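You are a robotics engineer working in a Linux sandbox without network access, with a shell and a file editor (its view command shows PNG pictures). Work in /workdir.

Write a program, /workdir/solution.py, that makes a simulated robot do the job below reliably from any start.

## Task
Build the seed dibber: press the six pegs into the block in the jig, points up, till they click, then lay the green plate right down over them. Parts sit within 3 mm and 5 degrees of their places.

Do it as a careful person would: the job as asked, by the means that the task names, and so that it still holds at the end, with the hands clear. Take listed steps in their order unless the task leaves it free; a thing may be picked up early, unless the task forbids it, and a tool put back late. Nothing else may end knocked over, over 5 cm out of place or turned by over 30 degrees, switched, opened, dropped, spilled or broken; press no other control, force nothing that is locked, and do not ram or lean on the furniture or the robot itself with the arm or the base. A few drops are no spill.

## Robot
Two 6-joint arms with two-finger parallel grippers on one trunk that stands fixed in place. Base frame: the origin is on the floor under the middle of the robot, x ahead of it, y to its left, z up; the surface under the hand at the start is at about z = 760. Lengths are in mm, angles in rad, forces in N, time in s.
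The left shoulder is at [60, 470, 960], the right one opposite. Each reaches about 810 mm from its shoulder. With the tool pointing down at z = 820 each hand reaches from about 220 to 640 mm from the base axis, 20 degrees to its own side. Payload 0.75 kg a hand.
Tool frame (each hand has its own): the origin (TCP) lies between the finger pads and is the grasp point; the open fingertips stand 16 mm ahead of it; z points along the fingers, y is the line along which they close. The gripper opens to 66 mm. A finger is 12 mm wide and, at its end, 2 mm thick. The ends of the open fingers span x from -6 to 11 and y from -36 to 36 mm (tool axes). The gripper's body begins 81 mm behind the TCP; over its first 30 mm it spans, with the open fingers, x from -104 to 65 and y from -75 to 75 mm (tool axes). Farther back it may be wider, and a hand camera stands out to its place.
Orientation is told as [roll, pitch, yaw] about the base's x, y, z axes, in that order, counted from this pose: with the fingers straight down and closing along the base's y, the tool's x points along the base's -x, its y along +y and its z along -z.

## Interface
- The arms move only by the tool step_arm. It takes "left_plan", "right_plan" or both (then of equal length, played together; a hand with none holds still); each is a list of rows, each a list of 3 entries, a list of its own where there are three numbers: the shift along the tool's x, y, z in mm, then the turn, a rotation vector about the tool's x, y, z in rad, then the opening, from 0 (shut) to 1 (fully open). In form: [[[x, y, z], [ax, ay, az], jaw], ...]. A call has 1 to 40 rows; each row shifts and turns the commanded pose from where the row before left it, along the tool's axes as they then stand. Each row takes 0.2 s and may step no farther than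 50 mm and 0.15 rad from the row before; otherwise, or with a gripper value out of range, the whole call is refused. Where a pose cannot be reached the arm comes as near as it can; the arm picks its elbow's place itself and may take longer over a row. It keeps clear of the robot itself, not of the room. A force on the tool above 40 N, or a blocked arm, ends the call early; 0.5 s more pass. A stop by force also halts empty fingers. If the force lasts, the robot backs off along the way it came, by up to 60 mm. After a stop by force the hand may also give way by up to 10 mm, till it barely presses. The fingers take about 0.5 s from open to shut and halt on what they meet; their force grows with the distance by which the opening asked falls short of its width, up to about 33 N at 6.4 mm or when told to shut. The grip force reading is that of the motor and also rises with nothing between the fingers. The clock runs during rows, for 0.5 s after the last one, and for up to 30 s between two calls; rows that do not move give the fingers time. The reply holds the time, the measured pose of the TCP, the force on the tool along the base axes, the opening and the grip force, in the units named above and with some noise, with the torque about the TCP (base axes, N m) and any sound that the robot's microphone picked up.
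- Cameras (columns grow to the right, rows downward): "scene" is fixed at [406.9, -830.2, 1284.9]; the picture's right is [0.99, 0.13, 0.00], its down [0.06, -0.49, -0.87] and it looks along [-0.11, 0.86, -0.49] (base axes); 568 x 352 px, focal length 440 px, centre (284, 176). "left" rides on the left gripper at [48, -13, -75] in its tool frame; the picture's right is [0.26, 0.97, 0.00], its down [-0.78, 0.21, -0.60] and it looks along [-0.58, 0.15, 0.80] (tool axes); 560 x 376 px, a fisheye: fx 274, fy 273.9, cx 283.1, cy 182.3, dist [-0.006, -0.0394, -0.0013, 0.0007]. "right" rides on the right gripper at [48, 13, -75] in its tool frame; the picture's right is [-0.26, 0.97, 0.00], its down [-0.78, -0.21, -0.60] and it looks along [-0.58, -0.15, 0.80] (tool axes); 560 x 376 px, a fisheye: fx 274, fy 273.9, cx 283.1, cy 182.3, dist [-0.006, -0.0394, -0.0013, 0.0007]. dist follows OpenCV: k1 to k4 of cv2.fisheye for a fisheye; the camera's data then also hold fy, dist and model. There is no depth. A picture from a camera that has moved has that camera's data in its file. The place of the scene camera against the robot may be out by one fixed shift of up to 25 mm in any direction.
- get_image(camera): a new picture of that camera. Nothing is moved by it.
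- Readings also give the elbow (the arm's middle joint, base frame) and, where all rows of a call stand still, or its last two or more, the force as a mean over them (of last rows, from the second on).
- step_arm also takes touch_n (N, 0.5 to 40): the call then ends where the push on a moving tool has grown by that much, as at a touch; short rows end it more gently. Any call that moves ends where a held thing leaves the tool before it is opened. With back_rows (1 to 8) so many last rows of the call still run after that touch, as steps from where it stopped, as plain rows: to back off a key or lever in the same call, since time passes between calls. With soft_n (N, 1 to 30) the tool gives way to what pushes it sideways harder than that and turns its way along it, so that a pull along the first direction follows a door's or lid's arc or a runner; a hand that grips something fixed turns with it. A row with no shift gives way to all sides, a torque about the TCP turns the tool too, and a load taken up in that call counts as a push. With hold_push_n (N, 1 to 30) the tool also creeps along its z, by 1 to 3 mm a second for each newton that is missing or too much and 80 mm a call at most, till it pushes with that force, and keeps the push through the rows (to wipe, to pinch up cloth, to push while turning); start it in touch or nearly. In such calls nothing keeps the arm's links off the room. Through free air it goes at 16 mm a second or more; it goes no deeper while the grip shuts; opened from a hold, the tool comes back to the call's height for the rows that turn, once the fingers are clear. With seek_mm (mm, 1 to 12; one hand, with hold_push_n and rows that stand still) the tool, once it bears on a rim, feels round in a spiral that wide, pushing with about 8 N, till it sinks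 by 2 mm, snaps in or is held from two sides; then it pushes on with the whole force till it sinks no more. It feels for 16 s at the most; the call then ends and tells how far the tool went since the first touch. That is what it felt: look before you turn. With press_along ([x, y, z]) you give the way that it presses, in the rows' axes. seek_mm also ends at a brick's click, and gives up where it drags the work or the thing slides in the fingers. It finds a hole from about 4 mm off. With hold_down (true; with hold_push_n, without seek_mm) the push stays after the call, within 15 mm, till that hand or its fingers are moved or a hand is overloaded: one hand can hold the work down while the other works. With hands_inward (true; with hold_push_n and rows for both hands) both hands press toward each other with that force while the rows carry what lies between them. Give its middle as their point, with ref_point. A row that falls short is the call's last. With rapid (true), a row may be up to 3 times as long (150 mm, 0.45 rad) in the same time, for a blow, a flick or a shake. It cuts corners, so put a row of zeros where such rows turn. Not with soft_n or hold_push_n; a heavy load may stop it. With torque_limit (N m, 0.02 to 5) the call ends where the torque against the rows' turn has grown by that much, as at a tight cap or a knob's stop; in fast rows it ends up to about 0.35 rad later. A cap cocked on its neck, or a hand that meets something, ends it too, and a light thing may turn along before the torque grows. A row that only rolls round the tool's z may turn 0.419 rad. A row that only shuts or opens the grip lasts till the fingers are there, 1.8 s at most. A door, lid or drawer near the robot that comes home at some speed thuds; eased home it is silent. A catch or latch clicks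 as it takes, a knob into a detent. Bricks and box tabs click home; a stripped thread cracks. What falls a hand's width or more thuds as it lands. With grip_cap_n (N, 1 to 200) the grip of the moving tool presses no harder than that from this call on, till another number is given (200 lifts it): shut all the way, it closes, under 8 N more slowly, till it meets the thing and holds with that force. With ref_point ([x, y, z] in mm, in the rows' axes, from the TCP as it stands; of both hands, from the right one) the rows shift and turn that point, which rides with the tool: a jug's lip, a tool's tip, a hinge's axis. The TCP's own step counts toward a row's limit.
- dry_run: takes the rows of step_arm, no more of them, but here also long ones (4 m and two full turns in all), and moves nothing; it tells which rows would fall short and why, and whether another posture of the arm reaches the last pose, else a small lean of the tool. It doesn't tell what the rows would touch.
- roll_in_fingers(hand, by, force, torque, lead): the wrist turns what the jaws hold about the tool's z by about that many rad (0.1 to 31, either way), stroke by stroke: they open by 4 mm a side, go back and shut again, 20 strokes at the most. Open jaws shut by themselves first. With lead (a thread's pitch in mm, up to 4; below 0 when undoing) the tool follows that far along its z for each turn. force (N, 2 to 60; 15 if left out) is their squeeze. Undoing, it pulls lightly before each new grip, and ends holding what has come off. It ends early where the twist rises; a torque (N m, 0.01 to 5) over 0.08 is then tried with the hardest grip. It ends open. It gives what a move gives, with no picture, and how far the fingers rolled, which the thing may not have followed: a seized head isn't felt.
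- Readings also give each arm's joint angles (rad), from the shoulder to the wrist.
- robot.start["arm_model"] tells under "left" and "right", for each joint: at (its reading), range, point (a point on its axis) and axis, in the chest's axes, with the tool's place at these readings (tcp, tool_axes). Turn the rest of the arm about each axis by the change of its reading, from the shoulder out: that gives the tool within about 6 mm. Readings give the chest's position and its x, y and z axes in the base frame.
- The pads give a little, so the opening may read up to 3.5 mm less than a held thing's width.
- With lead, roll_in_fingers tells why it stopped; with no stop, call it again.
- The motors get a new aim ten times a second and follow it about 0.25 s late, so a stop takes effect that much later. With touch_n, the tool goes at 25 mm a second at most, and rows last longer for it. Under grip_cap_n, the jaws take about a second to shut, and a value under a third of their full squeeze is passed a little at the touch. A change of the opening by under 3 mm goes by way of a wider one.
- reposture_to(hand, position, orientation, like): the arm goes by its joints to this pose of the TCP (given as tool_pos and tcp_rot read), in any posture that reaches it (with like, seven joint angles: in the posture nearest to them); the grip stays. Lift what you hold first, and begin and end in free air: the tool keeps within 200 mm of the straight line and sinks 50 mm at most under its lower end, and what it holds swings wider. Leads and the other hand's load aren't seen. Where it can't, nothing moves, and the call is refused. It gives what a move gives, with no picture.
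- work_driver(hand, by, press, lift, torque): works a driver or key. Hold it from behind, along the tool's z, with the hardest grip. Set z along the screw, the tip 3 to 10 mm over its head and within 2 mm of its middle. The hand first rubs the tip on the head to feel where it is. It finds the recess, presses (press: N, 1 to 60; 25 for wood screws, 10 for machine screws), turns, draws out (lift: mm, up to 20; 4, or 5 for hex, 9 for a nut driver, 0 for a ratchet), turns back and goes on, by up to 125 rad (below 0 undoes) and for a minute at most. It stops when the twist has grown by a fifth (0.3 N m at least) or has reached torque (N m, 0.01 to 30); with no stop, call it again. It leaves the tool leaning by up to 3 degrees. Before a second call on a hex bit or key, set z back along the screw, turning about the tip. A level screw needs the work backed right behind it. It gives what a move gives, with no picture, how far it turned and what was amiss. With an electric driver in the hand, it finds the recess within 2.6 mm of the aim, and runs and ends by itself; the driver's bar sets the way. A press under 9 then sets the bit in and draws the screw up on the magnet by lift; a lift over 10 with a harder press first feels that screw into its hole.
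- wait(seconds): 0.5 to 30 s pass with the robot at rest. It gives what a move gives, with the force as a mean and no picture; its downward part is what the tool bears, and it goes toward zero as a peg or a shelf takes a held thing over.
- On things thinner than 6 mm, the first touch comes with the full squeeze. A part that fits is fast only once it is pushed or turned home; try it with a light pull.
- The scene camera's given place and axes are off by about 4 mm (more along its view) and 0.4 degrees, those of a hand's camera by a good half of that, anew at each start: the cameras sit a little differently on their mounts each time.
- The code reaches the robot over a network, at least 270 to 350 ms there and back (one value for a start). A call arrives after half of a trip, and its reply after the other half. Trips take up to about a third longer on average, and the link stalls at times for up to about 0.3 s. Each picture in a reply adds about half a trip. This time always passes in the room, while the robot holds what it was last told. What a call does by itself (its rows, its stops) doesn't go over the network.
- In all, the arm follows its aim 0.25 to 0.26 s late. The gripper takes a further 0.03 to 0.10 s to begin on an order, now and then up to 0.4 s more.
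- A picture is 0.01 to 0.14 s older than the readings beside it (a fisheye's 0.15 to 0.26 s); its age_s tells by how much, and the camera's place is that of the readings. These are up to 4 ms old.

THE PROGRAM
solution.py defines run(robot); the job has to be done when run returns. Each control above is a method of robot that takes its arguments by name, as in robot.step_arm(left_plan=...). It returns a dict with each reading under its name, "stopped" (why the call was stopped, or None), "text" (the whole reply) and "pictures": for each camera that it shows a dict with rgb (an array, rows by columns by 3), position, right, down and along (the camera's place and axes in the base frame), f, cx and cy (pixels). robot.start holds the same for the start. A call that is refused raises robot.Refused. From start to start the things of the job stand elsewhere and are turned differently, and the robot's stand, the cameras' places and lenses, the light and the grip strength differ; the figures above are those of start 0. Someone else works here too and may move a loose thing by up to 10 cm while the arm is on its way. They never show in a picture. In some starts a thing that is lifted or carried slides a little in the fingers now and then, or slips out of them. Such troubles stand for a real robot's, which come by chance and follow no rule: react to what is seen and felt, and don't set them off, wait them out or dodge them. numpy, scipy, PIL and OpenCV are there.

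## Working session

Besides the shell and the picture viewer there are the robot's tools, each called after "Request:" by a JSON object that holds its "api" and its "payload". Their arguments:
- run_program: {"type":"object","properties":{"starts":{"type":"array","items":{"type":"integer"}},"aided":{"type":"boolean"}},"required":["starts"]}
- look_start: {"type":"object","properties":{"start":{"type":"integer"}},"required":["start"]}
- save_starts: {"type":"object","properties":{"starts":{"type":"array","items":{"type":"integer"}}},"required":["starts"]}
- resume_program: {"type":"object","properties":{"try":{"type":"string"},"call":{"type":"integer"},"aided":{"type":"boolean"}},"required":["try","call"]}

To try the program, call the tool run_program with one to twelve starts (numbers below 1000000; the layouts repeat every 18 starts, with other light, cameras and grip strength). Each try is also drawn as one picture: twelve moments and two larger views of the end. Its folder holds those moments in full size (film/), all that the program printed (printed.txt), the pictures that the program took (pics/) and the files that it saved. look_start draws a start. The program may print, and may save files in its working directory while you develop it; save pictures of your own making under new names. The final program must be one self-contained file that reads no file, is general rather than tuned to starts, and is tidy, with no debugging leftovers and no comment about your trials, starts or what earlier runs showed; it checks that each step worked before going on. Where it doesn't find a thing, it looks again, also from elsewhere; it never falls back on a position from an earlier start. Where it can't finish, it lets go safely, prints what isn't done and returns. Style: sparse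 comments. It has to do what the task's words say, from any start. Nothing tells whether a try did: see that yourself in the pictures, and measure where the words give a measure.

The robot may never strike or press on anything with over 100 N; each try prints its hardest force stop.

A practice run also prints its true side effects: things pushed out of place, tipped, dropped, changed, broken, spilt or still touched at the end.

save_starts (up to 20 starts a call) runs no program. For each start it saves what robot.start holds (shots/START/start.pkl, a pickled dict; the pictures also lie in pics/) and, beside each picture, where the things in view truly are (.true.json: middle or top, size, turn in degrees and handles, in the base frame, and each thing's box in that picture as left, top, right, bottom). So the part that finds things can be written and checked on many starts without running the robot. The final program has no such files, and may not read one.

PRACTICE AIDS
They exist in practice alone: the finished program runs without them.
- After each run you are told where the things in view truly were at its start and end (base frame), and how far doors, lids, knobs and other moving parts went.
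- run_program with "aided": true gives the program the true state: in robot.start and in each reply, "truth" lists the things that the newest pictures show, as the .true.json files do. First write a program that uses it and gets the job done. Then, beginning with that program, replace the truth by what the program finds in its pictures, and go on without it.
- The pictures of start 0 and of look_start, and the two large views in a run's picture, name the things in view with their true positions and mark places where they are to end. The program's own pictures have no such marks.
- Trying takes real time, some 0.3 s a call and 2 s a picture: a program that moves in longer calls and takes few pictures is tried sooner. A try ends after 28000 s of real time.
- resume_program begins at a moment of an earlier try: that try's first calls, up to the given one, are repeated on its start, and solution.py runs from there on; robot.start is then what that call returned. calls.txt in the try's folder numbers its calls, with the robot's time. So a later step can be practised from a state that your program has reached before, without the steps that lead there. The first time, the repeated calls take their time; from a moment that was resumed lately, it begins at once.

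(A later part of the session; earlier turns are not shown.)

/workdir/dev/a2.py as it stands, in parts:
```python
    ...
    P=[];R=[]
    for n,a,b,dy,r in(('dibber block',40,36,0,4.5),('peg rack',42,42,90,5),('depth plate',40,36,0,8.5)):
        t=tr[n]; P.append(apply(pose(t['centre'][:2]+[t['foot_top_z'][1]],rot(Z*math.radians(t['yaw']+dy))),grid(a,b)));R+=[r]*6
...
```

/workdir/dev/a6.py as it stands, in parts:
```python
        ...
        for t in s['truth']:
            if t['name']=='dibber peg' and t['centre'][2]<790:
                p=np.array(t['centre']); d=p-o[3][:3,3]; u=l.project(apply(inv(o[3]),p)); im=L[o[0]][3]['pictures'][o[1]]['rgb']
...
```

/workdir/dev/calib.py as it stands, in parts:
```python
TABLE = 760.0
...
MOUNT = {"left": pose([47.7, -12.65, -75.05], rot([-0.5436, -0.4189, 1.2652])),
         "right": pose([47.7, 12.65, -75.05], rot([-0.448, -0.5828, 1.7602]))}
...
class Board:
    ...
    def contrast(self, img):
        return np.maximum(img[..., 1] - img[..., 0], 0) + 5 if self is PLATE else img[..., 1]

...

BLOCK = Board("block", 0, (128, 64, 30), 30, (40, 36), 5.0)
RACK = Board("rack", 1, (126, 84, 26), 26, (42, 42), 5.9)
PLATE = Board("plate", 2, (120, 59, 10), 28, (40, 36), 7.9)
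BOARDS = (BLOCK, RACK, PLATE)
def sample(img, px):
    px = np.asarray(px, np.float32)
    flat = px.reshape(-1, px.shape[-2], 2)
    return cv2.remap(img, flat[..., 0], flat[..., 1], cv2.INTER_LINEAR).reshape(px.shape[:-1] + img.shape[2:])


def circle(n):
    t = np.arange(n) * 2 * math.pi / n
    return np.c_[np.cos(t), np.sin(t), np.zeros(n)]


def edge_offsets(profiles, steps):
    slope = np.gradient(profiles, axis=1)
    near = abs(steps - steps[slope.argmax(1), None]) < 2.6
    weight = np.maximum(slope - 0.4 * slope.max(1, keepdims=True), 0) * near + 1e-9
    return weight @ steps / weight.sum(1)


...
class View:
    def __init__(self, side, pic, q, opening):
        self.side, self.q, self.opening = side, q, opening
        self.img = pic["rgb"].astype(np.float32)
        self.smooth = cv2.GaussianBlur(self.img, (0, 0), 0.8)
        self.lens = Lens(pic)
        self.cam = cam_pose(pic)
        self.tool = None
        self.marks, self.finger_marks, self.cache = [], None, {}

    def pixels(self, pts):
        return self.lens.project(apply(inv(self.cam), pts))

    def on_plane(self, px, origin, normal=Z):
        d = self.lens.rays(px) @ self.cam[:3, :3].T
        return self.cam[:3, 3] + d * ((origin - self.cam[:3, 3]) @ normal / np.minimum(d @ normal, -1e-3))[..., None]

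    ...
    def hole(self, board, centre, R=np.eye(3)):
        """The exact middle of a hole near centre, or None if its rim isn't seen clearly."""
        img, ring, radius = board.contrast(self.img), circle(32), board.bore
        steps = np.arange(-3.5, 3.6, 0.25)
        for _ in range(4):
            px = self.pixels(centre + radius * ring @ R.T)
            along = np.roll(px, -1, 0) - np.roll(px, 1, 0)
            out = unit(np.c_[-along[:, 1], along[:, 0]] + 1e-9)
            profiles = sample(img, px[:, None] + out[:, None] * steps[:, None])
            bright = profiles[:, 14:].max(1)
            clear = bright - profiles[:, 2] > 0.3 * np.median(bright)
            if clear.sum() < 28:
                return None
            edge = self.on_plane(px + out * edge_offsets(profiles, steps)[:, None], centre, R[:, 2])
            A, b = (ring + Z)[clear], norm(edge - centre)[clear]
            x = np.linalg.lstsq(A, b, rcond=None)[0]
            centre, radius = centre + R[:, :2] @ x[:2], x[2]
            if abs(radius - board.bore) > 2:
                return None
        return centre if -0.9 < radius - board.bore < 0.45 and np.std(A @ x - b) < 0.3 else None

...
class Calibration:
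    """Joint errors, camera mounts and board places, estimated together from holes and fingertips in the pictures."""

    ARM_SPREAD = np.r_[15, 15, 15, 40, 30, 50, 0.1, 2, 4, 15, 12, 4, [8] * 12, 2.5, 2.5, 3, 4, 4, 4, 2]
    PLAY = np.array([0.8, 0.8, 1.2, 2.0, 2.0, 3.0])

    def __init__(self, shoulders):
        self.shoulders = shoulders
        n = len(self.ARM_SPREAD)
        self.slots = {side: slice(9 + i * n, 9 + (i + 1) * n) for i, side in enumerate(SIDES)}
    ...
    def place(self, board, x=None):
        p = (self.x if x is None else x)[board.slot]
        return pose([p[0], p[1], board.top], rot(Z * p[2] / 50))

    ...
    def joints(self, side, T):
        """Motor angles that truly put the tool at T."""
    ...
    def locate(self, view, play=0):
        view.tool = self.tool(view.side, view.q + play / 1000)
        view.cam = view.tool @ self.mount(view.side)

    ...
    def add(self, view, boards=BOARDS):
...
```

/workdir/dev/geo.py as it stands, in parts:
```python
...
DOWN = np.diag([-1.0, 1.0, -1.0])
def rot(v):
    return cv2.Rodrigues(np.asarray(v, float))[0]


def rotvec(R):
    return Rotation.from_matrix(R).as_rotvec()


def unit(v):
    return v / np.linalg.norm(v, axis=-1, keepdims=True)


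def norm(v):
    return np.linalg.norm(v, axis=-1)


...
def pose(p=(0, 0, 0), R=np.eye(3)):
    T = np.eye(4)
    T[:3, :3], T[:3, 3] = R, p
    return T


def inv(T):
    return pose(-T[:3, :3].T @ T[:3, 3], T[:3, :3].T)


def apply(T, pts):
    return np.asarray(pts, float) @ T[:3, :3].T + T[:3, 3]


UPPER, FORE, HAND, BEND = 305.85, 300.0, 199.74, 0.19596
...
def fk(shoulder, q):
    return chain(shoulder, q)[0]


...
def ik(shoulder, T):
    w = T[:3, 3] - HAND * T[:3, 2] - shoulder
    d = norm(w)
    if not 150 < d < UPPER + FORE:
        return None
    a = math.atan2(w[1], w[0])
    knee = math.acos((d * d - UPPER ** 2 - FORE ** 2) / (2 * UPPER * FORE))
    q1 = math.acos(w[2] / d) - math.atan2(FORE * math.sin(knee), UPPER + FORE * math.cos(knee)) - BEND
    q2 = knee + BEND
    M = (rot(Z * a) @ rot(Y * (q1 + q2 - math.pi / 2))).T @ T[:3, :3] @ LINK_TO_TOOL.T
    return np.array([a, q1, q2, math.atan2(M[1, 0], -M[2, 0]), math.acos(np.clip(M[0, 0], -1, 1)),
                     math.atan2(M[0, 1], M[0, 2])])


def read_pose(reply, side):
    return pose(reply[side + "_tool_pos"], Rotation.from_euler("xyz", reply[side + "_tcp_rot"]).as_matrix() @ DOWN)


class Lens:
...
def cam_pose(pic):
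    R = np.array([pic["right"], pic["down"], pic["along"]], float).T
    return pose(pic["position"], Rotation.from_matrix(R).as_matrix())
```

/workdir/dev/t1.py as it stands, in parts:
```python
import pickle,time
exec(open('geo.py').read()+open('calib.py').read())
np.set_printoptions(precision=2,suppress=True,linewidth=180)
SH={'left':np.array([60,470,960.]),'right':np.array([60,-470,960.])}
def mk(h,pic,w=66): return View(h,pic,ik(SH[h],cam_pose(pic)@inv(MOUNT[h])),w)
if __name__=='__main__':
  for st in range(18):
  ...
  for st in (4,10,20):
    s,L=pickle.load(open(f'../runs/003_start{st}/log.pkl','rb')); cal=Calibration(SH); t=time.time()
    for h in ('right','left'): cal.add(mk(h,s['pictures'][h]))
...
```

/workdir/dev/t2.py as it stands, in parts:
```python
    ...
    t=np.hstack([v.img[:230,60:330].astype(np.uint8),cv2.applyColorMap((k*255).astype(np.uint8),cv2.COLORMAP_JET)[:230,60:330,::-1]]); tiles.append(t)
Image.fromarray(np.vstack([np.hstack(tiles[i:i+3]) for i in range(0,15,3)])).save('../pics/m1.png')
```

View /workdir/pics/m1.png

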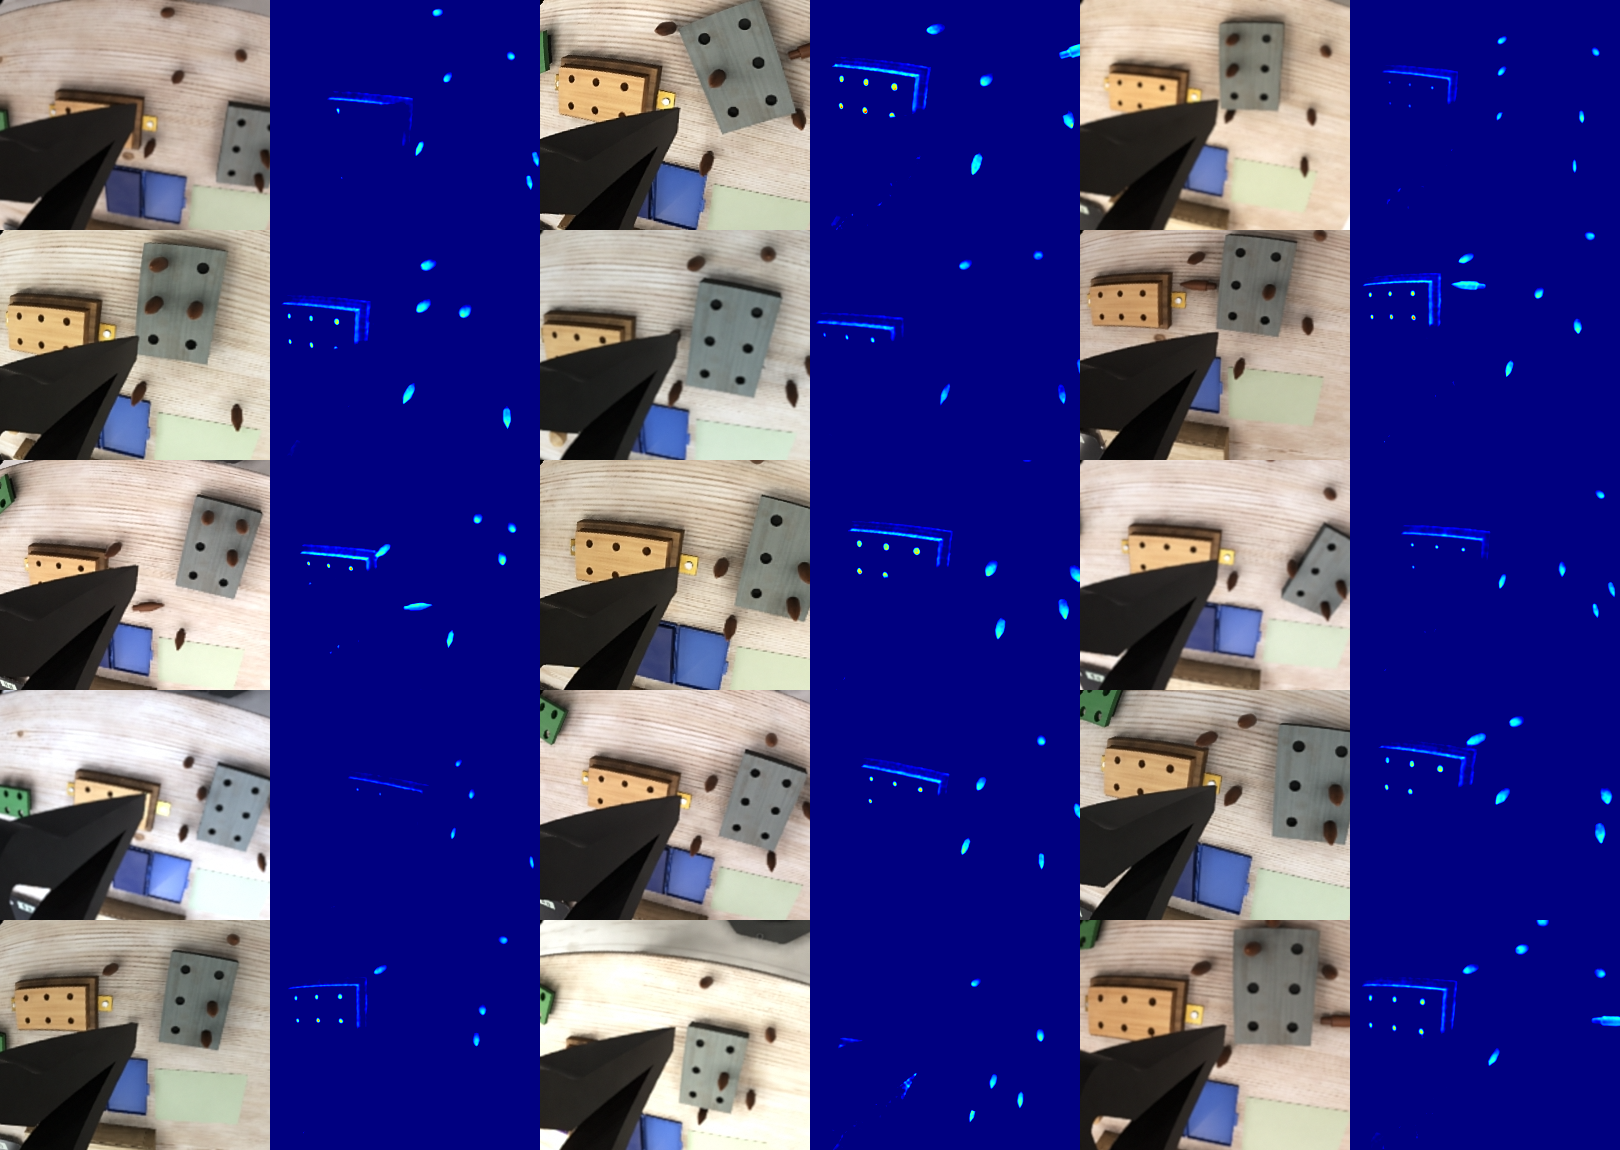

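```bash
cd /workdir/dev; cat > t3.py <<'E'
exec(open('t1.py').read().split("if __name")[0])
import json
from PIL import Image
P=np.full((500,1500,3),255,np.uint8)
for k,st in enumerate((4,10,20)):
    s,L=pickle.load(open(f'../runs/003_start{st}/log.pkl','rb')); W,O,_=pickle.load(open('cal.pkl','rb'))[st]
    tr={t['name']:t for t in s['truth']}; B=np.array(tr['dibber block']['centre']); RR={g:[] for g in (1,1.6,2.2,3)}
    src=open('calib.py').read(); ns=dict(globals()); exec(src.replace("return centre if -0.9 < radius - board.bore < 0.45 and np.std(A @ x - b) < 0.3 else None","return radius,np.std(A@x-b)"),ns)
    cols=[]
    for o in O:
        v=mk(o[1],L[o[0]][3]['pictures'][o[1]]); v.cam=o[3]
        g=np.stack(np.meshgrid(np.arange(260,520,10),np.arange(-400,300,10),[760]),-1).reshape(-1,3); c=sample(v.smooth,v.pixels(g)); c=c[(c.min(1)>120)&(c[:,2]>0.7*c[:,0])&(c.max(1)<245)]
        wb=np.median(c/c[:,1:2],0)
        pegs=np.array([np.array(t['centre'])+[dx,dy,dz] for t in s['truth'] if t['name']=='dibber peg' for dz in(-10,0,10) for dx,dy in((0,0),(4,0),(-4,0),(0,4),(0,-4))])
        jig=np.array([B+[sx*37,y,z] for sx in(-1,1) for y in range(-60,61,20) for z in(-8,-2) if sx*(v.cam[0,3]-B[0])>0])
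        side=np.array([B+[sx*32,y,7] for sx in(-1,1) for y in range(-60,61,20) if sx*(v.cam[0,3]-B[0])>80]).reshape(-1,3)
        for pts,col in((jig,(0,160,0)),(side,(0,0,255)),(W[:6],(0,0,0)),(pegs,(255,0,0))):
            pts=pts[norm(pts-v.cam[:3,3])<260]
            if not len(pts): continue
            for r,g,b in sample(v.smooth,v.pixels(pts))/wb+2:
                cv2.circle(P,(int(500*k+100+500*np.log(r/g)),int(400-400*np.log(g/b))),1,col,-1)
                if col==(255,0,0) and r>1.3*g: cols.append((r,g,b))
        im=v.img
        for gm in RR:
            v.img=255*(im/255)**gm
            for i in range(18):
                e=ns['View'].hole(v,BOARDS[i//6],W[i])
                if e and e[1]<0.4: RR[gm].append((i//6,norm(W[i]-v.cam[:3,3])/274,*e))
    print(st,np.percentile(cols,[2,50,98],axis=0).round().tolist())
    for gm,a in RR.items():
        a=np.array(a); print(gm,[(np.polyfit(*a[a[:,0]==j,1:3].T,1),a[a[:,0]==j,3].mean().round(2).item(),int((a[:,0]==j).sum())) for j in range(3)])
for k in range(3): P[400,:]=128;P[:,500*k+100]=128;P[:,500*k+350]=220;P[200]=220
Image.fromarray(P).save('../pics/m1.png')
E
export OMP_NUM_THREADS=1; python3 t3.py
```

```text
4 [[36.0, 26.0, 19.0], [58.0, 41.0, 32.0], [84.0, 60.0, 48.0]]
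1 [(array([-1.19,  5.91]), 0.12, 159), (array([-0.79,  6.46]), 0.09, 198), (array([-0.96,  8.42]), 0.19, 48)]
1.6 [(array([-0.6 ,  5.66]), 0.12, 169), (array([-0.32,  6.36]), 0.09, 198), (array([-0.91,  8.79]), 0.14, 58)]
2.2 [(array([-0.2 ,  5.51]), 0.13, 169), (array([0. , 6.3]), 0.1, 199), (array([-0.47,  8.59]), 0.15, 58)]
3 [(array([0.17, 5.37]), 0.16, 166), (array([0.31, 6.24]), 0.12, 198), (array([0.01, 8.33]), 0.17, 54)]
10 [[36.0, 25.0, 19.0], [62.0, 42.0, 33.0], [104.0, 73.0, 56.0]]
1 [(array([-0.81,  5.69]), 0.12, 195), (array([-0.5 ,  6.36]), 0.12, 146), (array([-0.59,  8.19]), 0.23, 60)]
1.6 [(array([-0.32,  5.51]), 0.14, 198), (array([-0.19,  6.33]), 0.13, 150), (array([-0.47,  8.46]), 0.17, 76)]
2.2 [(array([-0.02,  5.4 ]), 0.15, 198), (array([0.02, 6.31]), 0.14, 147), (array([-0.13,  8.28]), 0.19, 75)]
3 [(array([0.24, 5.32]), 0.17, 197), (array([0.29, 6.23]), 0.15, 143), (array([0.1 , 8.19]), 0.21, 70)]
20 [[21.0, 15.0, 11.0], [55.0, 38.0, 29.0], [107.0, 75.0, 57.0]]
1 [(array([-0.67,  5.57]), 0.12, 182), (array([-0.56,  6.43]), 0.11, 81), (array([-0.97,  8.48]), 0.22, 29)]
1.6 [(array([-0.28,  5.46]), 0.14, 184), (array([-0.31,  6.44]), 0.12, 81), (array([-0.69,  8.62]), 0.2, 48)]
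2.2 [(array([-0.04,  5.4 ]), 0.15, 185), (array([-0.09,  6.39]), 0.13, 80), (array([-0.31,  8.45]), 0.21, 47)]
3 [(array([0.14, 5.38]), 0.17, 183), (array([0.11, 6.36]), 0.15, 80), (array([-0.05,  8.35]), 0.23, 43)]
```

View /workdir/pics/m1.png

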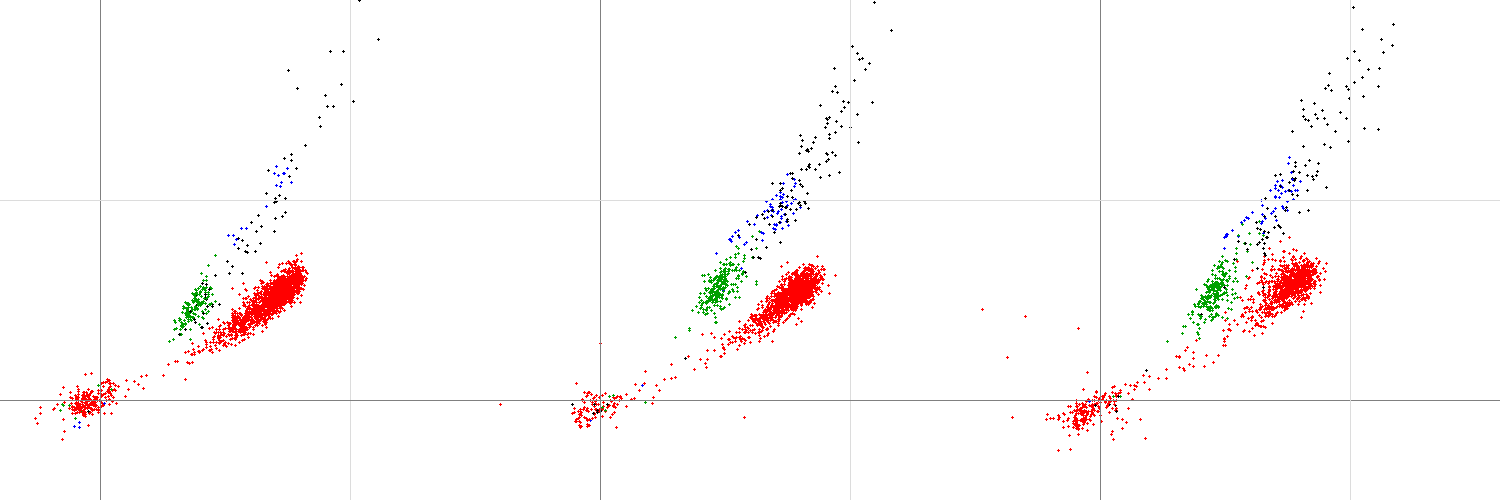

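```bash
cd /workdir/dev; python3 - <<'E'
s=open('calib.py').read()
s=s.replace("(40, 36), 5.0)","(40, 36), 5.4)").replace("(42, 42), 5.9)","(42, 42), 6.3)").replace("(40, 36), 7.9)","(40, 36), 8.25)")
s=s.replace("board.contrast(self.img), circle","board.contrast(self.linear), circle")
s=s.replace("        self.lens = Lens(pic)\n","        self.linear = 255 * (self.img / 255) ** 2.2\n        self.lens = Lens(pic)\n")
s=s.replace("-0.9 < radius - board.bore < 0.45 and np.std(A @ x - b) < 0.3","abs(radius / board.bore - 0.99) < 0.08 and np.std(A @ x - b) < 0.35")
open('calib.py','w').write(s)
E
cat > pegs.py <<'E'


PEG_LENGTH, TENON, PEG_RADIUS = 52.0, 12.0, 7.5
PEG_PARTS = (((0, 4.6), (1, 5.0), (TENON, 5.0)), ((TENON, PEG_RADIUS), (32, PEG_RADIUS), (PEG_LENGTH, 1.8)))
STATIONS = np.linspace(3, 49, 12)
STATION_RADII = np.interp(STATIONS, *np.array(PEG_PARTS[0] + PEG_PARTS[1]).T)


class Peg:
    def __init__(self, foot, axis=Z):
        self.foot, self.axis = np.array(foot, float), unit(np.array(axis, float))

    def at(self, height):
        return self.foot + np.multiply.outer(height, self.axis)

    def moved(self, T):
        return Peg(apply(T, self.foot), T[:3, :3] @ self.axis)

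    def frame(self):
        side = unit(np.cross(self.axis, X) if abs(self.axis[2]) > 0.7 else np.cross(Z, self.axis))
        return pose(self.foot, np.c_[np.cross(side, self.axis), side, self.axis])

    @property
    def tilt(self):
        return math.degrees(math.acos(min(self.axis[2], 1)))


def masks(view):
    """Where the picture has the pegs' colour, and where fingers or the lens' rim hide the room."""
    if "masks" not in view.cache:
        grid = np.stack(np.meshgrid(np.arange(260, 520, 10), np.arange(-400, 300, 10), [TABLE]), -1).reshape(-1, 3)
        c = sample(view.smooth, view.pixels(grid))
        c = c[(c.min(1) > 120) & (c[:, 2] > 0.7 * c[:, 0]) & (c.max(1) < 248)]
        c = c[c[:, 1] >= np.percentile(c[:, 1], 40)] if len(c) > 20 else np.array([[1.08, 1, 0.92]])
        r, g, b = np.moveaxis(view.smooth / np.median(c / c[:, 1:2], 0) + 2, -1, 0)
        red, yellow = np.log(r / g), np.log(g / b)
        peg = ((red > 0.15) & (yellow < 1.08 * red) & (g < 125)).astype(np.uint8)
        blind = ((red < 0.08) & (view.smooth.max(2) < 70)).astype(np.uint8)
        blind = cv2.morphologyEx(blind, cv2.MORPH_OPEN, np.ones((5, 5), np.uint8))
        labels = cv2.connectedComponents(blind)[1]
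        blind = cv2.dilate(blind * np.isin(labels, np.r_[labels[-1], labels[0, 0], labels[0, -1]]), np.ones((5, 5)))
        blind[[0, -1]] = blind[:, [0, -1]] = 1
        view.cache["masks"] = cv2.medianBlur(peg, 3), blind
    return view.cache["masks"]


def hidden(view, pts, boxes):
    out = sample(1 - masks(view)[1], view.pixels(pts)) == 0
    for T, size in boxes:
        p, eye = apply(inv(T), pts), apply(inv(T), view.cam[:3, 3])
        d = eye - p + 1e-9
        a, b = (size * [-0.5, -0.5, -1] - p) / d, (size * [0.5, 0.5, 0] - p) / d
        out |= np.maximum(np.minimum(a, b).max(-1), 1e-4) < np.maximum(a, b).min(-1)
    return out


def hulls(view, peg):
    out = []
    for part in PEG_PARTS:
        pts = np.vstack([circle(40) * r + Z * h for h, r in part])
        px = view.pixels(apply(peg.frame(), pts)).astype(np.float32)
        order = cv2.convexHull(px, returnPoints=False).ravel()
        out.append((pts[order], px[order]))
    return out


def outline(view, peg):
    """Points of the peg's silhouette in its own frame, with their outward directions in the picture."""
    parts, pts, normals = hulls(view, peg), [], []
    for (corners, px), (_, other) in zip(parts, parts[::-1]):
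        sides = np.roll(px, -1, 0) - px + 1e-9
        ends = np.cumsum(norm(sides))
        for s in np.arange(0, ends[-1], max(2.0, ends[-1] / 60)):
            i = int(np.searchsorted(ends, s))
            u = 1 - (ends[i] - s) / norm(sides[i])
            if cv2.pointPolygonTest(other, (px[i] + u * sides[i]).tolist(), True) < -1:
                pts.append(corners[i] * (1 - u) + corners[(i + 1) % len(px)] * u)
                normals.append([sides[i, 1], -sides[i, 0]])
    return np.array(pts).reshape(-1, 3), unit(np.array(normals).reshape(-1, 2))


def outline_edges(view, peg, boxes, reach):
    pts, out = outline(view, peg)
    if not len(pts):
        return pts, out, out, 0
    world = apply(peg.frame(), pts)
    px, steps = view.pixels(world), np.arange(-reach, reach + 0.1, 0.25)
    green = view.linear[..., 1]
    profiles = sample(green, px[:, None] + out[:, None] * steps[:, None])
    first = np.gradient(np.log(profiles + 6), axis=1).argmax(1)
    window = np.clip(np.arange(len(steps)), first[:, None] - 8, first[:, None] + 12)
    offset = edge_offsets(np.take_along_axis(profiles, window, 1), steps)
    edge = px + out * offset[:, None]
    inner, outer = (sample(green, edge + out * d) for d in (-2.5, 2))
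    near_peg = sample(cv2.dilate(masks(view)[0], np.ones((5, 5))), edge - 2 * out) > 0
    open_ = ~hidden(view, world, boxes) & (sample(masks(view)[1], edge) == 0)
    good = open_ & near_peg & (outer > 1.8 * inner + 8) & (abs(offset) < reach - 0.8)
    return pts[good], edge[good], out[good], open_.sum()


def fit_peg(views, peg, boxes, spread, reaches=(6, 4, 3)):
    """Fits the silhouette. spread: how far x, y, z (mm) and the two tilts (rad) may be off."""
    T, x, spread = peg.frame() @ pose(Z * 22), np.zeros(5), np.array(spread, float)

    def frame(x):
        d = x * spread
        return pose(d[:3]) @ T @ pose(R=rot([d[3], d[4], 0])) @ pose(-Z * 22)
    for reach in reaches:
        now = Peg([0, 0, 0]).moved(frame(x))
        spin = inv(frame(x)) @ now.frame()
        edges = [outline_edges(v, now, boxes, reach) for v in views]

        def errors(x):
            gaps = [((v.pixels(apply(frame(x) @ spin, p)) - e) * n).sum(1) for v, (p, e, n, _) in zip(views, edges)]
            gaps = np.concatenate(gaps) / 0.5
            return np.r_[x, np.sign(gaps) * np.sqrt(np.log1p(gaps ** 2))]
        result = least_squares(errors, x, max_nfev=12, x_scale="jac")
        x = result.x
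    fitted = Peg([0, 0, 0]).moved(frame(x))
    fitted.support = int((abs(result.fun[5:]) < 1.1).sum())
    fitted.share = fitted.support / max(1, sum(e[3] for e in edges))
    fitted.doubt = np.sqrt(np.diag(np.linalg.inv(result.jac.T @ result.jac))) * spread
    return fitted


def find_pegs(views, boxes, known=()):
    """All pegs, in any attitude, that at least two of the views agree on, apart from the known ones."""
    axes = np.vstack([circle(n) * math.sin(t) + Z * math.cos(t)
                      for t, n in ((0, 1), (0.4, 8), (0.8, 12), (1.2, 16), (math.pi / 2, 24))])
    depth, left, blobs = [], [], []
    for view in views:
        peg, blind = masks(view)
        depth.append((ndimage.distance_transform_edt(peg | blind)
                      - ndimage.distance_transform_edt(1 - (peg | blind))).astype(np.float32))
        left.append(peg.copy())
        _, labels, stats, middles = cv2.connectedComponentsWithStats(peg)
        for i in range(1, len(stats)):
            p = view.on_plane(middles[i], Z * (TABLE + 25))
            far = norm(p - view.cam[:3, 3])
            if far < 420 and 45 < stats[i, 4] * (far / view.lens.f[0]) ** 2 < 1100 and 200 < p[0] < 680:
                blobs.append((far, view, left[-1], np.nonzero(labels == i), middles[i]))

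    def judge(feet, directions):
        pts = feet[:, None] + directions[:, None] * STATIONS[:, None]
        votes = []
        for view, inside, fresh in zip(views, depth, left):
            px, far = view.pixels(pts), norm(pts - view.cam[:3, 3])
            short = np.clip(0.6 * STATION_RADII - (sample(inside, px) + 0.7) * far / view.lens.f[0], 0, 9)
            score = sample(fresh, px) - short / 4
            votes.append((score * (~hidden(view, pts, boxes) & (far < 420))).mean(1))
        return np.array(votes)

    def explain(peg):
        for view, fresh in zip(views, left):
            for _, px in hulls(view, peg):
                cv2.fillConvexPoly(fresh, px.round().astype(np.int32), 0)
                cv2.polylines(fresh, [px.round().astype(np.int32)], True, 0, 3)
    for peg in known:
        explain(peg)
    found = []
    for _, view, fresh, area, middle in sorted(blobs, key=lambda b: b[0]):
        if fresh[area].mean() < 0.7:
            continue
        centres = np.array([view.on_plane(middle, Z * (TABLE + h)) for h in np.arange(7.5, 56, 3)])
        directions = np.tile(axes, (len(centres), 1))
        feet = np.repeat(centres, len(axes), 0) - 25 * directions
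        totals = judge(feet, directions).sum(0)
        best = totals.argmax()
        if totals[best] < 0.5:
            continue
        guess = Peg(feet[best], directions[best])
        guesses = [guess, Peg(guess.at(50), -guess.axis) if guess.tilt > 50 else Peg(guess.at(25) - 25 * Z)]
        peg = max((fit_peg(views, g, boxes, (5, 5, 5, 0.3, 0.3)) for g in guesses), key=lambda p: p.support)
        votes = judge(peg.foot[None], peg.axis[None])
        if (votes > 0.3).sum() >= 2 and votes.sum() > 0.8 and peg.share > 0.3:
            found.append(peg)
            explain(peg)
    return found
E
cat > t4.py <<'E'
exec(open('t1.py').read().split("if __name")[0]+open('pegs.py').read())
OBS=[]
for st in (4,10,20,1):
    if st==1:
        s=pickle.load(open(f'../shots/1/start.pkl','rb')); L=[(h,0,r,g) for h,p,R,r,g in pickle.load(open('../runs/002_start1/log.pkl','rb'))]; s['truth']=L[0][2]['truth']
    else: s,L=pickle.load(open(f'../runs/003_start{st}/log.pkl','rb'))
    cal=Calibration(SH)
    for h in ('right','left'): cal.add(mk(h,s['pictures'][h]))
    for h,T,r,g in L[::-6 if st!=1 else -3]: cal.add(mk(h,g['pictures'][h],r[h+'_grip_width']))
    V=cal.pending; t=time.time(); boxes=[(cal.place(b),b.size) for b in BOARDS]
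    tp=np.array([t['centre'] for t in s['truth'] if t['name']=='dibber peg'])
    for p in find_pegs(V,boxes):
        d=p.at(26)-tp; print(st,p.foot,round(p.tilt,1),p.support,round(p.share,2),d[norm(d).argmin()],p.doubt)
        for v in V:
            pts,e,n,_=outline_edges(v,p,boxes,3); w=apply(p.frame(),pts); far=norm(w-v.cam[:3,3])
            OBS.append(np.c_[pts[:,2],norm(pts[:,:2]),((e-v.pixels(w))*n).sum(1)*far/274][far<280])
    print(time.time()-t)
O=np.vstack(OBS)
for a,b in ((-1,.01),(.5,1.1),(2,6),(6,11),(11.9,12.1),(13,20),(20,28),(28,31.9),(31.9,32.1),(32.1,36),(36,42),(42,48),(48,51.9),(51.9,53)):
    k=(O[:,0]>a)&(O[:,0]<b); print(a,b,k.sum(),np.median(O[k,2]).round(2))
E
export OMP_NUM_THREADS=1; python3 t4.py
```

```text
4 [478.05  74.27 759.58] 0.4 187 0.99 [ 1.93 -0.88 -0.43] [0.06 0.07 0.16 0.   0.  ]
4 [439.2   86.66 759.68] 0.4 165 0.94 [ 2.1  -0.47 -0.32] [0.07 0.07 0.16 0.   0.  ]
4 [437.56 -73.7  759.99] 0.5 226 0.85 [ 0.37 -0.62 -0.01] [0.07 0.07 0.22 0.   0.  ]
4 [349.54 -58.9  759.82] 0.4 209 0.94 [ 0.62  0.28 -0.18] [0.06 0.06 0.23 0.01 0.  ]
4 [327.27   7.34 759.81] 0.1 265 0.95 [ 1.21  0.35 -0.19] [0.05 0.05 0.16 0.   0.  ]
4 [508.69 -66.27 760.38] 0.9 298 0.88 [ 0.32 -1.16  0.38] [0.08 0.05 0.16 0.   0.  ]
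2.8770864009857178
10 [295.37  73.64 759.61] 0.0 228 0.9 [ 4.37 -0.37 -0.39] [0.05 0.05 0.14 0.   0.  ]
10 [370.16 151.86 760.05] 0.1 235 0.85 [ 5.09 -1.13  0.05] [0.06 0.06 0.18 0.   0.  ]
10 [338.08 154.2  759.76] 0.2 244 0.84 [ 5.16 -0.76 -0.24] [0.05 0.06 0.13 0.   0.  ]
10 [465.19 131.98 759.93] 0.2 229 0.93 [ 5.08 -1.99 -0.07] [0.06 0.05 0.14 0.   0.  ]
10 [373.14  17.81 759.91] 0.4 275 0.87 [ 3.96 -1.13 -0.09] [0.05 0.04 0.13 0.   0.  ]
10 [475.32  16.94 759.97] 1.0 176 0.83 [ 3.89 -2.2  -0.04] [0.1  0.06 0.2  0.   0.01]
5.8273844718933105
20 [352.32  -3.94 773.39] 1.1 180 0.63 [ 0.85  3.24 -0.62] [0.08 0.08 0.15 0.01 0.01]
20 [300.48 108.6  759.58] 0.3 271 0.95 [ 0.41  3.47 -0.42] [0.05 0.06 0.13 0.   0.  ]
20 [423.81   1.59 759.83] 0.7 220 0.86 [ 0.13  3.61 -0.17] [0.08 0.05 0.17 0.   0.01]
20 [487.82 133.63 759.88] 1.2 277 0.9 [ 0.34  3.32 -0.13] [0.09 0.08 0.16 0.   0.  ]
20 [310.87 -11.54 773.23] 0.6 120 0.61 [ 0.62  3.47 -0.77] [0.09 0.1  0.17 0.01 0.01]
20 [398.78 119.03 759.43] 0.4 197 0.97 [ 0.72  3.85 -0.57] [0.06 0.09 0.2  0.   0.  ]
4.792031288146973Traceback (most recent call last):
  File "/workdir/dev/t4.py", line 9, in <module>
    for h,T,r,g in L[::-6 if st!=1 else -3]: cal.add(mk(h,g['pictures'][h],r[h+'_grip_width']))
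                                             ~~~~~~~^^^^^^^^^^^^^^^^^^^^^^^^^^^^^^^^^^^^^^^^^^^
  File "<string>", line 416, in add
  File "<string>", line 361, in locate
TypeError: unsupported operand type(s) for +: 'NoneType' and 'float'
```

```bash
cd /workdir/dev; python3 - <<'E'
s=open('geo.py').read()
s=s.replace("if not 150 < d < UPPER + FORE:","if not 150 < d < UPPER + FORE + 3:").replace("math.acos((d * d - UPPER ** 2 - FORE ** 2) / (2 * UPPER * FORE))","math.acos(min((d * d - UPPER ** 2 - FORE ** 2) / (2 * UPPER * FORE), 1))")
open('geo.py','w').write(s)
E
export OMP_NUM_THREADS=1; python3 t4.py | tail -22
```

```text
4.341974496841431
1 [365.21  41.22 773.68] 0.5 294 0.83 [ 0.12 -0.96 -0.32] [0.05 0.06 0.11 0.   0.  ]
1 [326.47 -25.13 760.1 ] 0.4 185 0.72 [-0.66 -1.27  0.1 ] [0.05 0.05 0.15 0.   0.  ]
1 [472.21  47.95 760.15] 0.8 365 0.86 [-0.13 -2.07  0.15] [0.06 0.04 0.12 0.   0.  ]
1 [268.47  51.66 759.91] 0.2 110 0.8 [-0.54 -1.27 -0.09] [0.06 0.1  0.21 0.01 0.  ]
1 [388.08 132.96 759.34] 2.3 166 0.64 [ 0.21 -1.01 -0.68] [0.08 0.09 0.27 0.01 0.01]
1 [328.46 104.17 769.41] 92.2 239 0.67 [ 0.13 -0.84  1.43] [0.08 0.09 0.15 0.   0.01]
5.984397888183594
-1 0.01 146 -0.35
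0.5 1.1 159 -0.2
2 6 41 0.03
6 11 11 0.06
11.9 12.1 380 -0.03
13 20 364 -0.01
20 28 441 0.02
28 31.9 213 -0.01
31.9 32.1 532 -0.12
32.1 36 226 -0.03
36 42 340 0.03
42 48 371 0.05
48 51.9 235 0.02
51.9 53 230 -0.19
```

```bash
cd /workdir/dev; sed -i 's/((0, 4.6), (1, 5.0)/((0, 4.1), (1.2, 5.0)/; s/(PEG_LENGTH, 1.8)/(PEG_LENGTH, 1.7)/' pegs.py; cat > arm.py <<'E'


OPEN = 66.0


class Setback(Exception):
    pass


class Arm:
    FRICTION = np.array([2.5, 22, 8, 3, 4, 3]) / 1000

    def __init__(self, robot, side, cal):
        self.robot, self.side, self.cal, self.shoulder = robot, side, cal, cal.shoulders[side]
        self.reply, self.bias = robot.start, np.zeros(3)
        self.q = ik(self.shoulder, read_pose(self.reply, side))
        self.jaw = self.opening
        self.command, self.way = self.q.copy(), np.zeros(6)
        self.lag = np.c_[np.zeros(6), self.FRICTION]
        self.lag_cov = np.array([np.diag([f + 0.002, 0.3 * f]) ** 2 for f in self.FRICTION])

    @property
    def tool(self):
        return self.cal.tool(self.side, self.q)

    @property
    def opening(self):
        return self.reply[self.side + "_grip_width"]

    @property
    def force(self):
        return np.array(self.reply.get(self.side + "_mean force", self.reply[self.side + "_contact_force"]))

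    def view(self, pic=None):
        pic = pic or self.robot.get_image(camera=self.side)["pictures"][self.side]
        T = cam_pose(pic) @ inv(MOUNT[self.side])
        if not self.bias.any():
            self.bias = self.reply[self.side + "_tool_pos"] - T[:3, 3]
        self.q = ik(self.shoulder, T)
        view = View(self.side, pic, self.q, OPEN if self.opening > OPEN - 1 else self.opening)
        self.cal.locate(view)
        return view

    def play(self, commands, still=2, **options):
        """Sends motor commands as rows; False if the robot broke off."""
        poses = [fk(self.shoulder, q) for q in [self.command] + list(commands)]
        rows = []
        for a, b in zip(poses, poses[1:]):
            step = inv(a) @ b
            turn = rotvec(step[:3, :3])
            n = int(max(norm(step[:3, 3]) / 49, norm(turn) / 0.148)) + 1
            rows += [(rot(-turn * i / n) @ step[:3, 3] / n, turn / n) for i in range(n)]
        rows += [(np.zeros(3), np.zeros(3))] * still
        rows = [[shift.tolist(), turn.tolist(), min(self.jaw / OPEN, 1.0)] for shift, turn in rows]
        self.command = commands[-1] if len(commands) else self.command
        for i in range(0, len(rows), 40):
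            self.reply = self.robot.step_arm(**{self.side + "_plan": rows[i:i + 40]}, **options)
            self.q = ik(self.shoulder, pose(-self.bias) @ read_pose(self.reply, self.side))
            if self.reply["stopped"] or "out of reach" in self.reply["text"]:
                self.command, self.way, self.lag[:, 0] = self.q.copy(), np.zeros(6), 0
                return False
        return True

    def follow(self, path, **options):
        """Takes the motors along a path, leading each by what its friction holds back."""
        commands, turned_at, start = [], self.q.copy(), self.q
        for before, q in zip([self.q] + path, path):
            way = np.where(abs(q - before) > 2e-4, np.sign(q - before), self.way)
            turned_at, self.way = np.where(way != self.way, before, turned_at), way
            commands.append(q + self.lag[:, 0] + way * self.lag[:, 1])
        if not self.play(commands, **options):
            return False
        for j in range(6):
            self.lag_cov[j, 0, 0] += 1e-5 * norm(self.q - start)
            if (self.q[j] - turned_at[j]) * self.way[j] > 0.006:
                h = np.array([1, self.way[j]])
                gain = self.lag_cov[j] @ h / (h @ self.lag_cov[j] @ h + 0.0015 ** 2)
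                self.lag[j] += gain * (self.command[j] - self.q[j] - h @ self.lag[j])
                self.lag_cov[j] -= np.outer(gain, h @ self.lag_cov[j])
        return True

    def line(self, start, goal, step, turn_step=0.1):
        turn = rotvec(start[:3, :3].T @ goal[:3, :3])
        n = int(max(norm(goal[:3, 3] - start[:3, 3]) / step, norm(turn) / turn_step)) + 1
        path = [self.cal.joints(self.side, pose(start[:3, 3] * (1 - u) + goal[:3, 3] * u, start[:3, :3] @ rot(turn * u)))
                for u in np.arange(1, n + 1) / n]
        if any(q is None for q in path):
            raise Setback("a pose is out of reach")
        return path

    def move(self, goal, step=12, **options):
        return self.follow(self.line(self.tool, goal, step), **options)

    def swing(self, goal):
        q = self.cal.joints(self.side, goal)
        n = int(max(norm(goal[:3, 3] - self.tool[:3, 3]) / 30, abs(q - self.q).max() / 0.13)) + 2
        return self.follow([self.q + (q - self.q) * u for u in np.r_[np.arange(1, n) / (n - 0.7), 1]])
E
cat > exp5.py <<'E'

import pickle
np.set_printoptions(precision=1,suppress=True,linewidth=200)
def run(robot):
    s=robot.start; cal=Calibration({'left':np.array([60,470,960.]),'right':np.array([60,-470,960.])})
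    a=Arm(robot,'right',cal); a.view(s['pictures']['right'])
    rng=np.random.default_rng(0)
    for k in range(7):
        T=pose([400+rng.normal()*20,-120+rng.normal()*20,850],rot(Z*rng.uniform(0,2))@DOWN); q=cal.joints('right',T)
        def rep(t): print(t,a.tool[:3,3]-T[:3,3],((a.q-q)*1e3).round().astype(int),((a.command-a.q)*1e3).round().astype(int))
        a.swing(pose(Z*40)@T); a.move(T,step=[12,5][k%2]); rep('down')
        if k<3:
            for i in range(3): a.move(T); rep(' fix')
        else:
            w=np.array([1,1,-1,1,1,1]); n=[2,6][k%2]
            for i in range(4):
                a.follow([q-w*0.012]*2+[q-w*0.012*u for u in np.linspace(1,0,n+1)[1:]]); rep(' again')
    print(a.lag.T*1e3)
E
cat geo.py calib.py pegs.py arm.py exp5.py > ../solution.py
```

```text
(no output)
```

Request:
{"api": "run_program", "payload": {"starts": [9]}}

```text
start 9: the program ran to its end; ended at 92 s after 39 calls; force stops 0; side effects: none; picture: runs/005_start9/film.png
truly, at the start (base frame, mm): depth plate middle [451.0, -284.0, 783.0], turned -91.0 degrees; dibber peg middle [295.0, 191.0, 786.0], turned -114.0 degrees; dibber peg middle [358.0, 199.0, 786.0], turned 93.0 degrees; dibber peg middle [455.0, 215.0, 786.0], turned 42.0 degrees; dibber peg middle [324.0, 58.0, 786.0], turned -166.0 degrees; dibber peg middle [365.0, 88.0, 786.0], turned -73.0 degrees; dibber peg middle [438.0, 76.0, 786.0], turned -77.0 degrees; dibber block middle [415.0, -50.0, 778.0], turned -90.0 degrees; plate rest middle [451.0, -284.0, 769.0], turned -91.0 degrees; rubber stamp middle [550.0, -100.0, 799.0], turned -90.0 degrees; blunt pencil middle [580.0, -228.0, 763.0], turned -86.0 degrees; peg rack middle [380.0, 140.0, 773.0], turned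 -90.0 degrees; blunt pencil middle [610.0, -228.0, 763.0], turned -93.0 degrees; ink pad middle [555.0, -7.0, 766.0], turned 0.0 degrees; front right nail middle [680.0, -131.0, 829.0], slid to 0.0 (shut 0.0, open 20.0); shavings tray middle [600.0, -370.0, 790.0], turned -90.0 degrees
truly, at the end (base frame, mm): depth plate middle [451.0, -284.0, 783.0], turned -91.0 degrees; dibber peg middle [295.0, 191.0, 786.0], turned -114.0 degrees; dibber peg middle [358.0, 199.0, 786.0], turned 93.0 degrees; dibber peg middle [455.0, 215.0, 786.0], turned 42.0 degrees; dibber peg middle [324.0, 58.0, 786.0], turned -166.0 degrees; dibber peg middle [365.0, 88.0, 786.0], turned -73.0 degrees; dibber peg middle [438.0, 76.0, 786.0], turned -77.0 degrees; dibber block middle [415.0, -50.0, 778.0], turned -90.0 degrees; rubber stamp middle [550.0, -100.0, 799.0], turned -90.0 degrees; ink pad middle [555.0, -7.0, 766.0], turned 0.0 degrees; plate rest middle [451.0, -284.0, 769.0], turned -91.0 degrees; blunt pencil middle [580.0, -228.0, 763.0], turned -86.0 degrees; ink pad lid middle [555.0, 67.0, 762.0], turned to 180.0 degrees (shut 0.0, open 180.0); peg rack middle [380.0, 140.0, 773.0], turned -90.0 degrees; blunt pencil middle [610.0, -228.0, 763.0], turned -93.0 degrees; front right nail middle [680.0, -131.0, 829.0], slid to 0.0 (shut 0.0, open 20.0)
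truly, parts that move: front right nail slides from 0 (shut) to 20 (open) mm: 0 at the start, 0 to 0 on the way, 0 at the end; ink pad lid turns from 0 (shut) to 180 (open) degrees: 180 at the start, 180 to 180 on the way, 180 at the end
down [ 0.1 -1.4 -0.7] [-1  2  0 -2  4 -3] [ -6  12   8   5 -12  -8]
 fix [ 0.3 -0.6  0.9] [-2 -5  6  2 -7 -3] [  0 -24   1   1  -4   0]
 fix [1.  0.3 1.3] [-1 -1 -3  0  1 -1] [-1 14 -6 -3 -1 -2]
 fix [ 0.6 -0.3 -0.2] [-1 -1  2  0 -4 -2] [ 0 14  3 -3 -4 -1]
down [-0.7  0.3 -0.6] [ 3  0  3 -3 -3  2] [-1 12  3  6 -4 -1]
 fix [-0.7 -0.1 -1.1] [-1  2  1  4  0 -6] [-3 11 -9 -1  2  0]
 fix [ 1.1 -0.2  0.6] [-1  1 -4 -4  3 -2] [  0 -27  -3  -3  -1   3]
 fix [ 0.5 -0.7 -1. ] [-1  1  3 -3 -4 -1] [  1 -26   1   3  -1   1]
down [ 1.4 -0.8  0.2] [-3  3 -6  1  6 -3] [ 3 11  4 -5 -7  6]
 fix [ 1.6 -1.5 -1.4] [-3  3 -1 -4  0  2] [  3 -29   4   0  -4   1]
 fix [ 1.1 -1.2 -1.2] [-2  2  1 -4 -2  3] [  2 -27   2   4  -3  -4]
 fix [ 0.9 -0.8  0.1] [ 0  2 -4 -5  5  4] [  0 -27  -6   5  -2  -5]
down [-0.5 -1.3 -0.2] [ 0 -3  5 -2 -1 -1] [ 1 14 -1  2  0 -3]
 again [ 1.3 -1.   1.1] [-2 -3  2 -4 -2 -1] [  2  16 -13   4   7   1]
 again [ 0.8 -0.6  0.3] [-2 -1  0  1  0  1] [  4  15 -12   3   7   0]
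 again [ 0.3 -0.6  0.1] [-2 -3  5  1 -5 -3] [  4  18 -17   3  12   4]
 again [ 0.8 -0.4  0.2] [-1  0  0 -2 -1  0] [  4  16 -13   5   9   1]
down [-1.1 -1.1 -1.3] [ 1 -1  7 -1 -4 -3] [-3 20 -5  5  5 -6]
 again [ 1.  -0.2 -0.9] [ 0  3 -1 -5 -2 -2] [  1  17 -14   9  12   0]
 again [ 0.1 -0.4 -1.2] [-1  4 -3  0  4  2] [  2  14 -12   8   8  -3]
 again [ 0.1 -0.6 -1.2] [-2  3 -1  2  2 -8] [  4  14 -13   6   8   6]
 again [ 0.5 -0.8 -0.2] [-1  1 -1 -2  2 -4] [  4  15 -12   9   7   2]
down [ 0.6 -1.2  0.6] [-3 -2  2  0  0 -2] [ 1 19 -3 -2  1  7]
 again [ 0.6  0.1 -0.7] [-2  5 -7  2  6  3] [ 4 13 -7  1  1  3]
 again [ 0.2 -0.  -0.2] [ 0 -1  2 -2 -4  3] [  3  17 -13   3   9   2]
 again [ 0.6 -0.5 -0. ] [-3  2 -3  4  4 -6] [ 6 14 -9 -1  2 10]
 again [ 1.1 -0.  -0.1] [-2  1 -2  1 -1 -1] [ 6 15 -9  1  7  7]
down [0.1 0.  0.3] [ 0  0 -1  0  1  5] [ 0 12  5  1 -5  1]
 again [ 0.5 -0.3 -1.1] [-1  0  5 -1 -8 -3] [  5  13 -12   2   9   8]
 again [ 1.7 -0.1  0.4] [-2 -1  0 -1 -5 -6] [ 6 13 -9  3  6 13]
 again [0.1 0.6 0.2] [ 1 -1  1 -1 -4  8] [  4  14 -10   3   7   2]
 again [ 1.1 -0.1  0.1] [-2  2 -4  0  2 -4] [ 6 11 -5  2  2 11]
[[ 3.  -6.7 -2.1  0.6  0.6  5.3]
 [ 2.1 19.1  5.9  1.9  3.4  2.8]]
```

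```bash
cd /workdir/dev; cat > exp5.py <<'E'

import pickle
np.set_printoptions(precision=2,suppress=True,linewidth=200)
def run(robot):
    S=np.array([60,-470,960.])
    z=[[0,0,0],[0,0,0],1]
    def row(p,r): return [list(map(float,p)),list(map(float,r)),1]
    for name,p,r,n,st in (('still',0,0,1,2),('trans',5,0,3,2),('tiny',5,1e-5,3,2),('rot',5,0.01,3,2),('trans+6',5,0,3,7),('rot+6',5,0.01,3,7),('slow',1.5,0,10,2)):
        P=[];Q=[]
        for i in range(9):
            rep=robot.step_arm(right_plan=[row(-Z*p,-Z*r)]*n+[z]+[row(Z*p,Z*r)]*n+[z]*st)
            T=read_pose(rep,'right');P.append(np.r_[T[:3,3],np.array(rep['right_tcp_rot'])*1e3]);Q.append(ik(S,T)*1e3)
        P,Q=np.array(P[1:]),np.array(Q[1:])
        print(name,P.std(0),Q.std(0),'diff',np.diff(P,axis=0).std(0)/1.414)
E
cat geo.py exp5.py > ../solution.py
```

```text
(no output)
```

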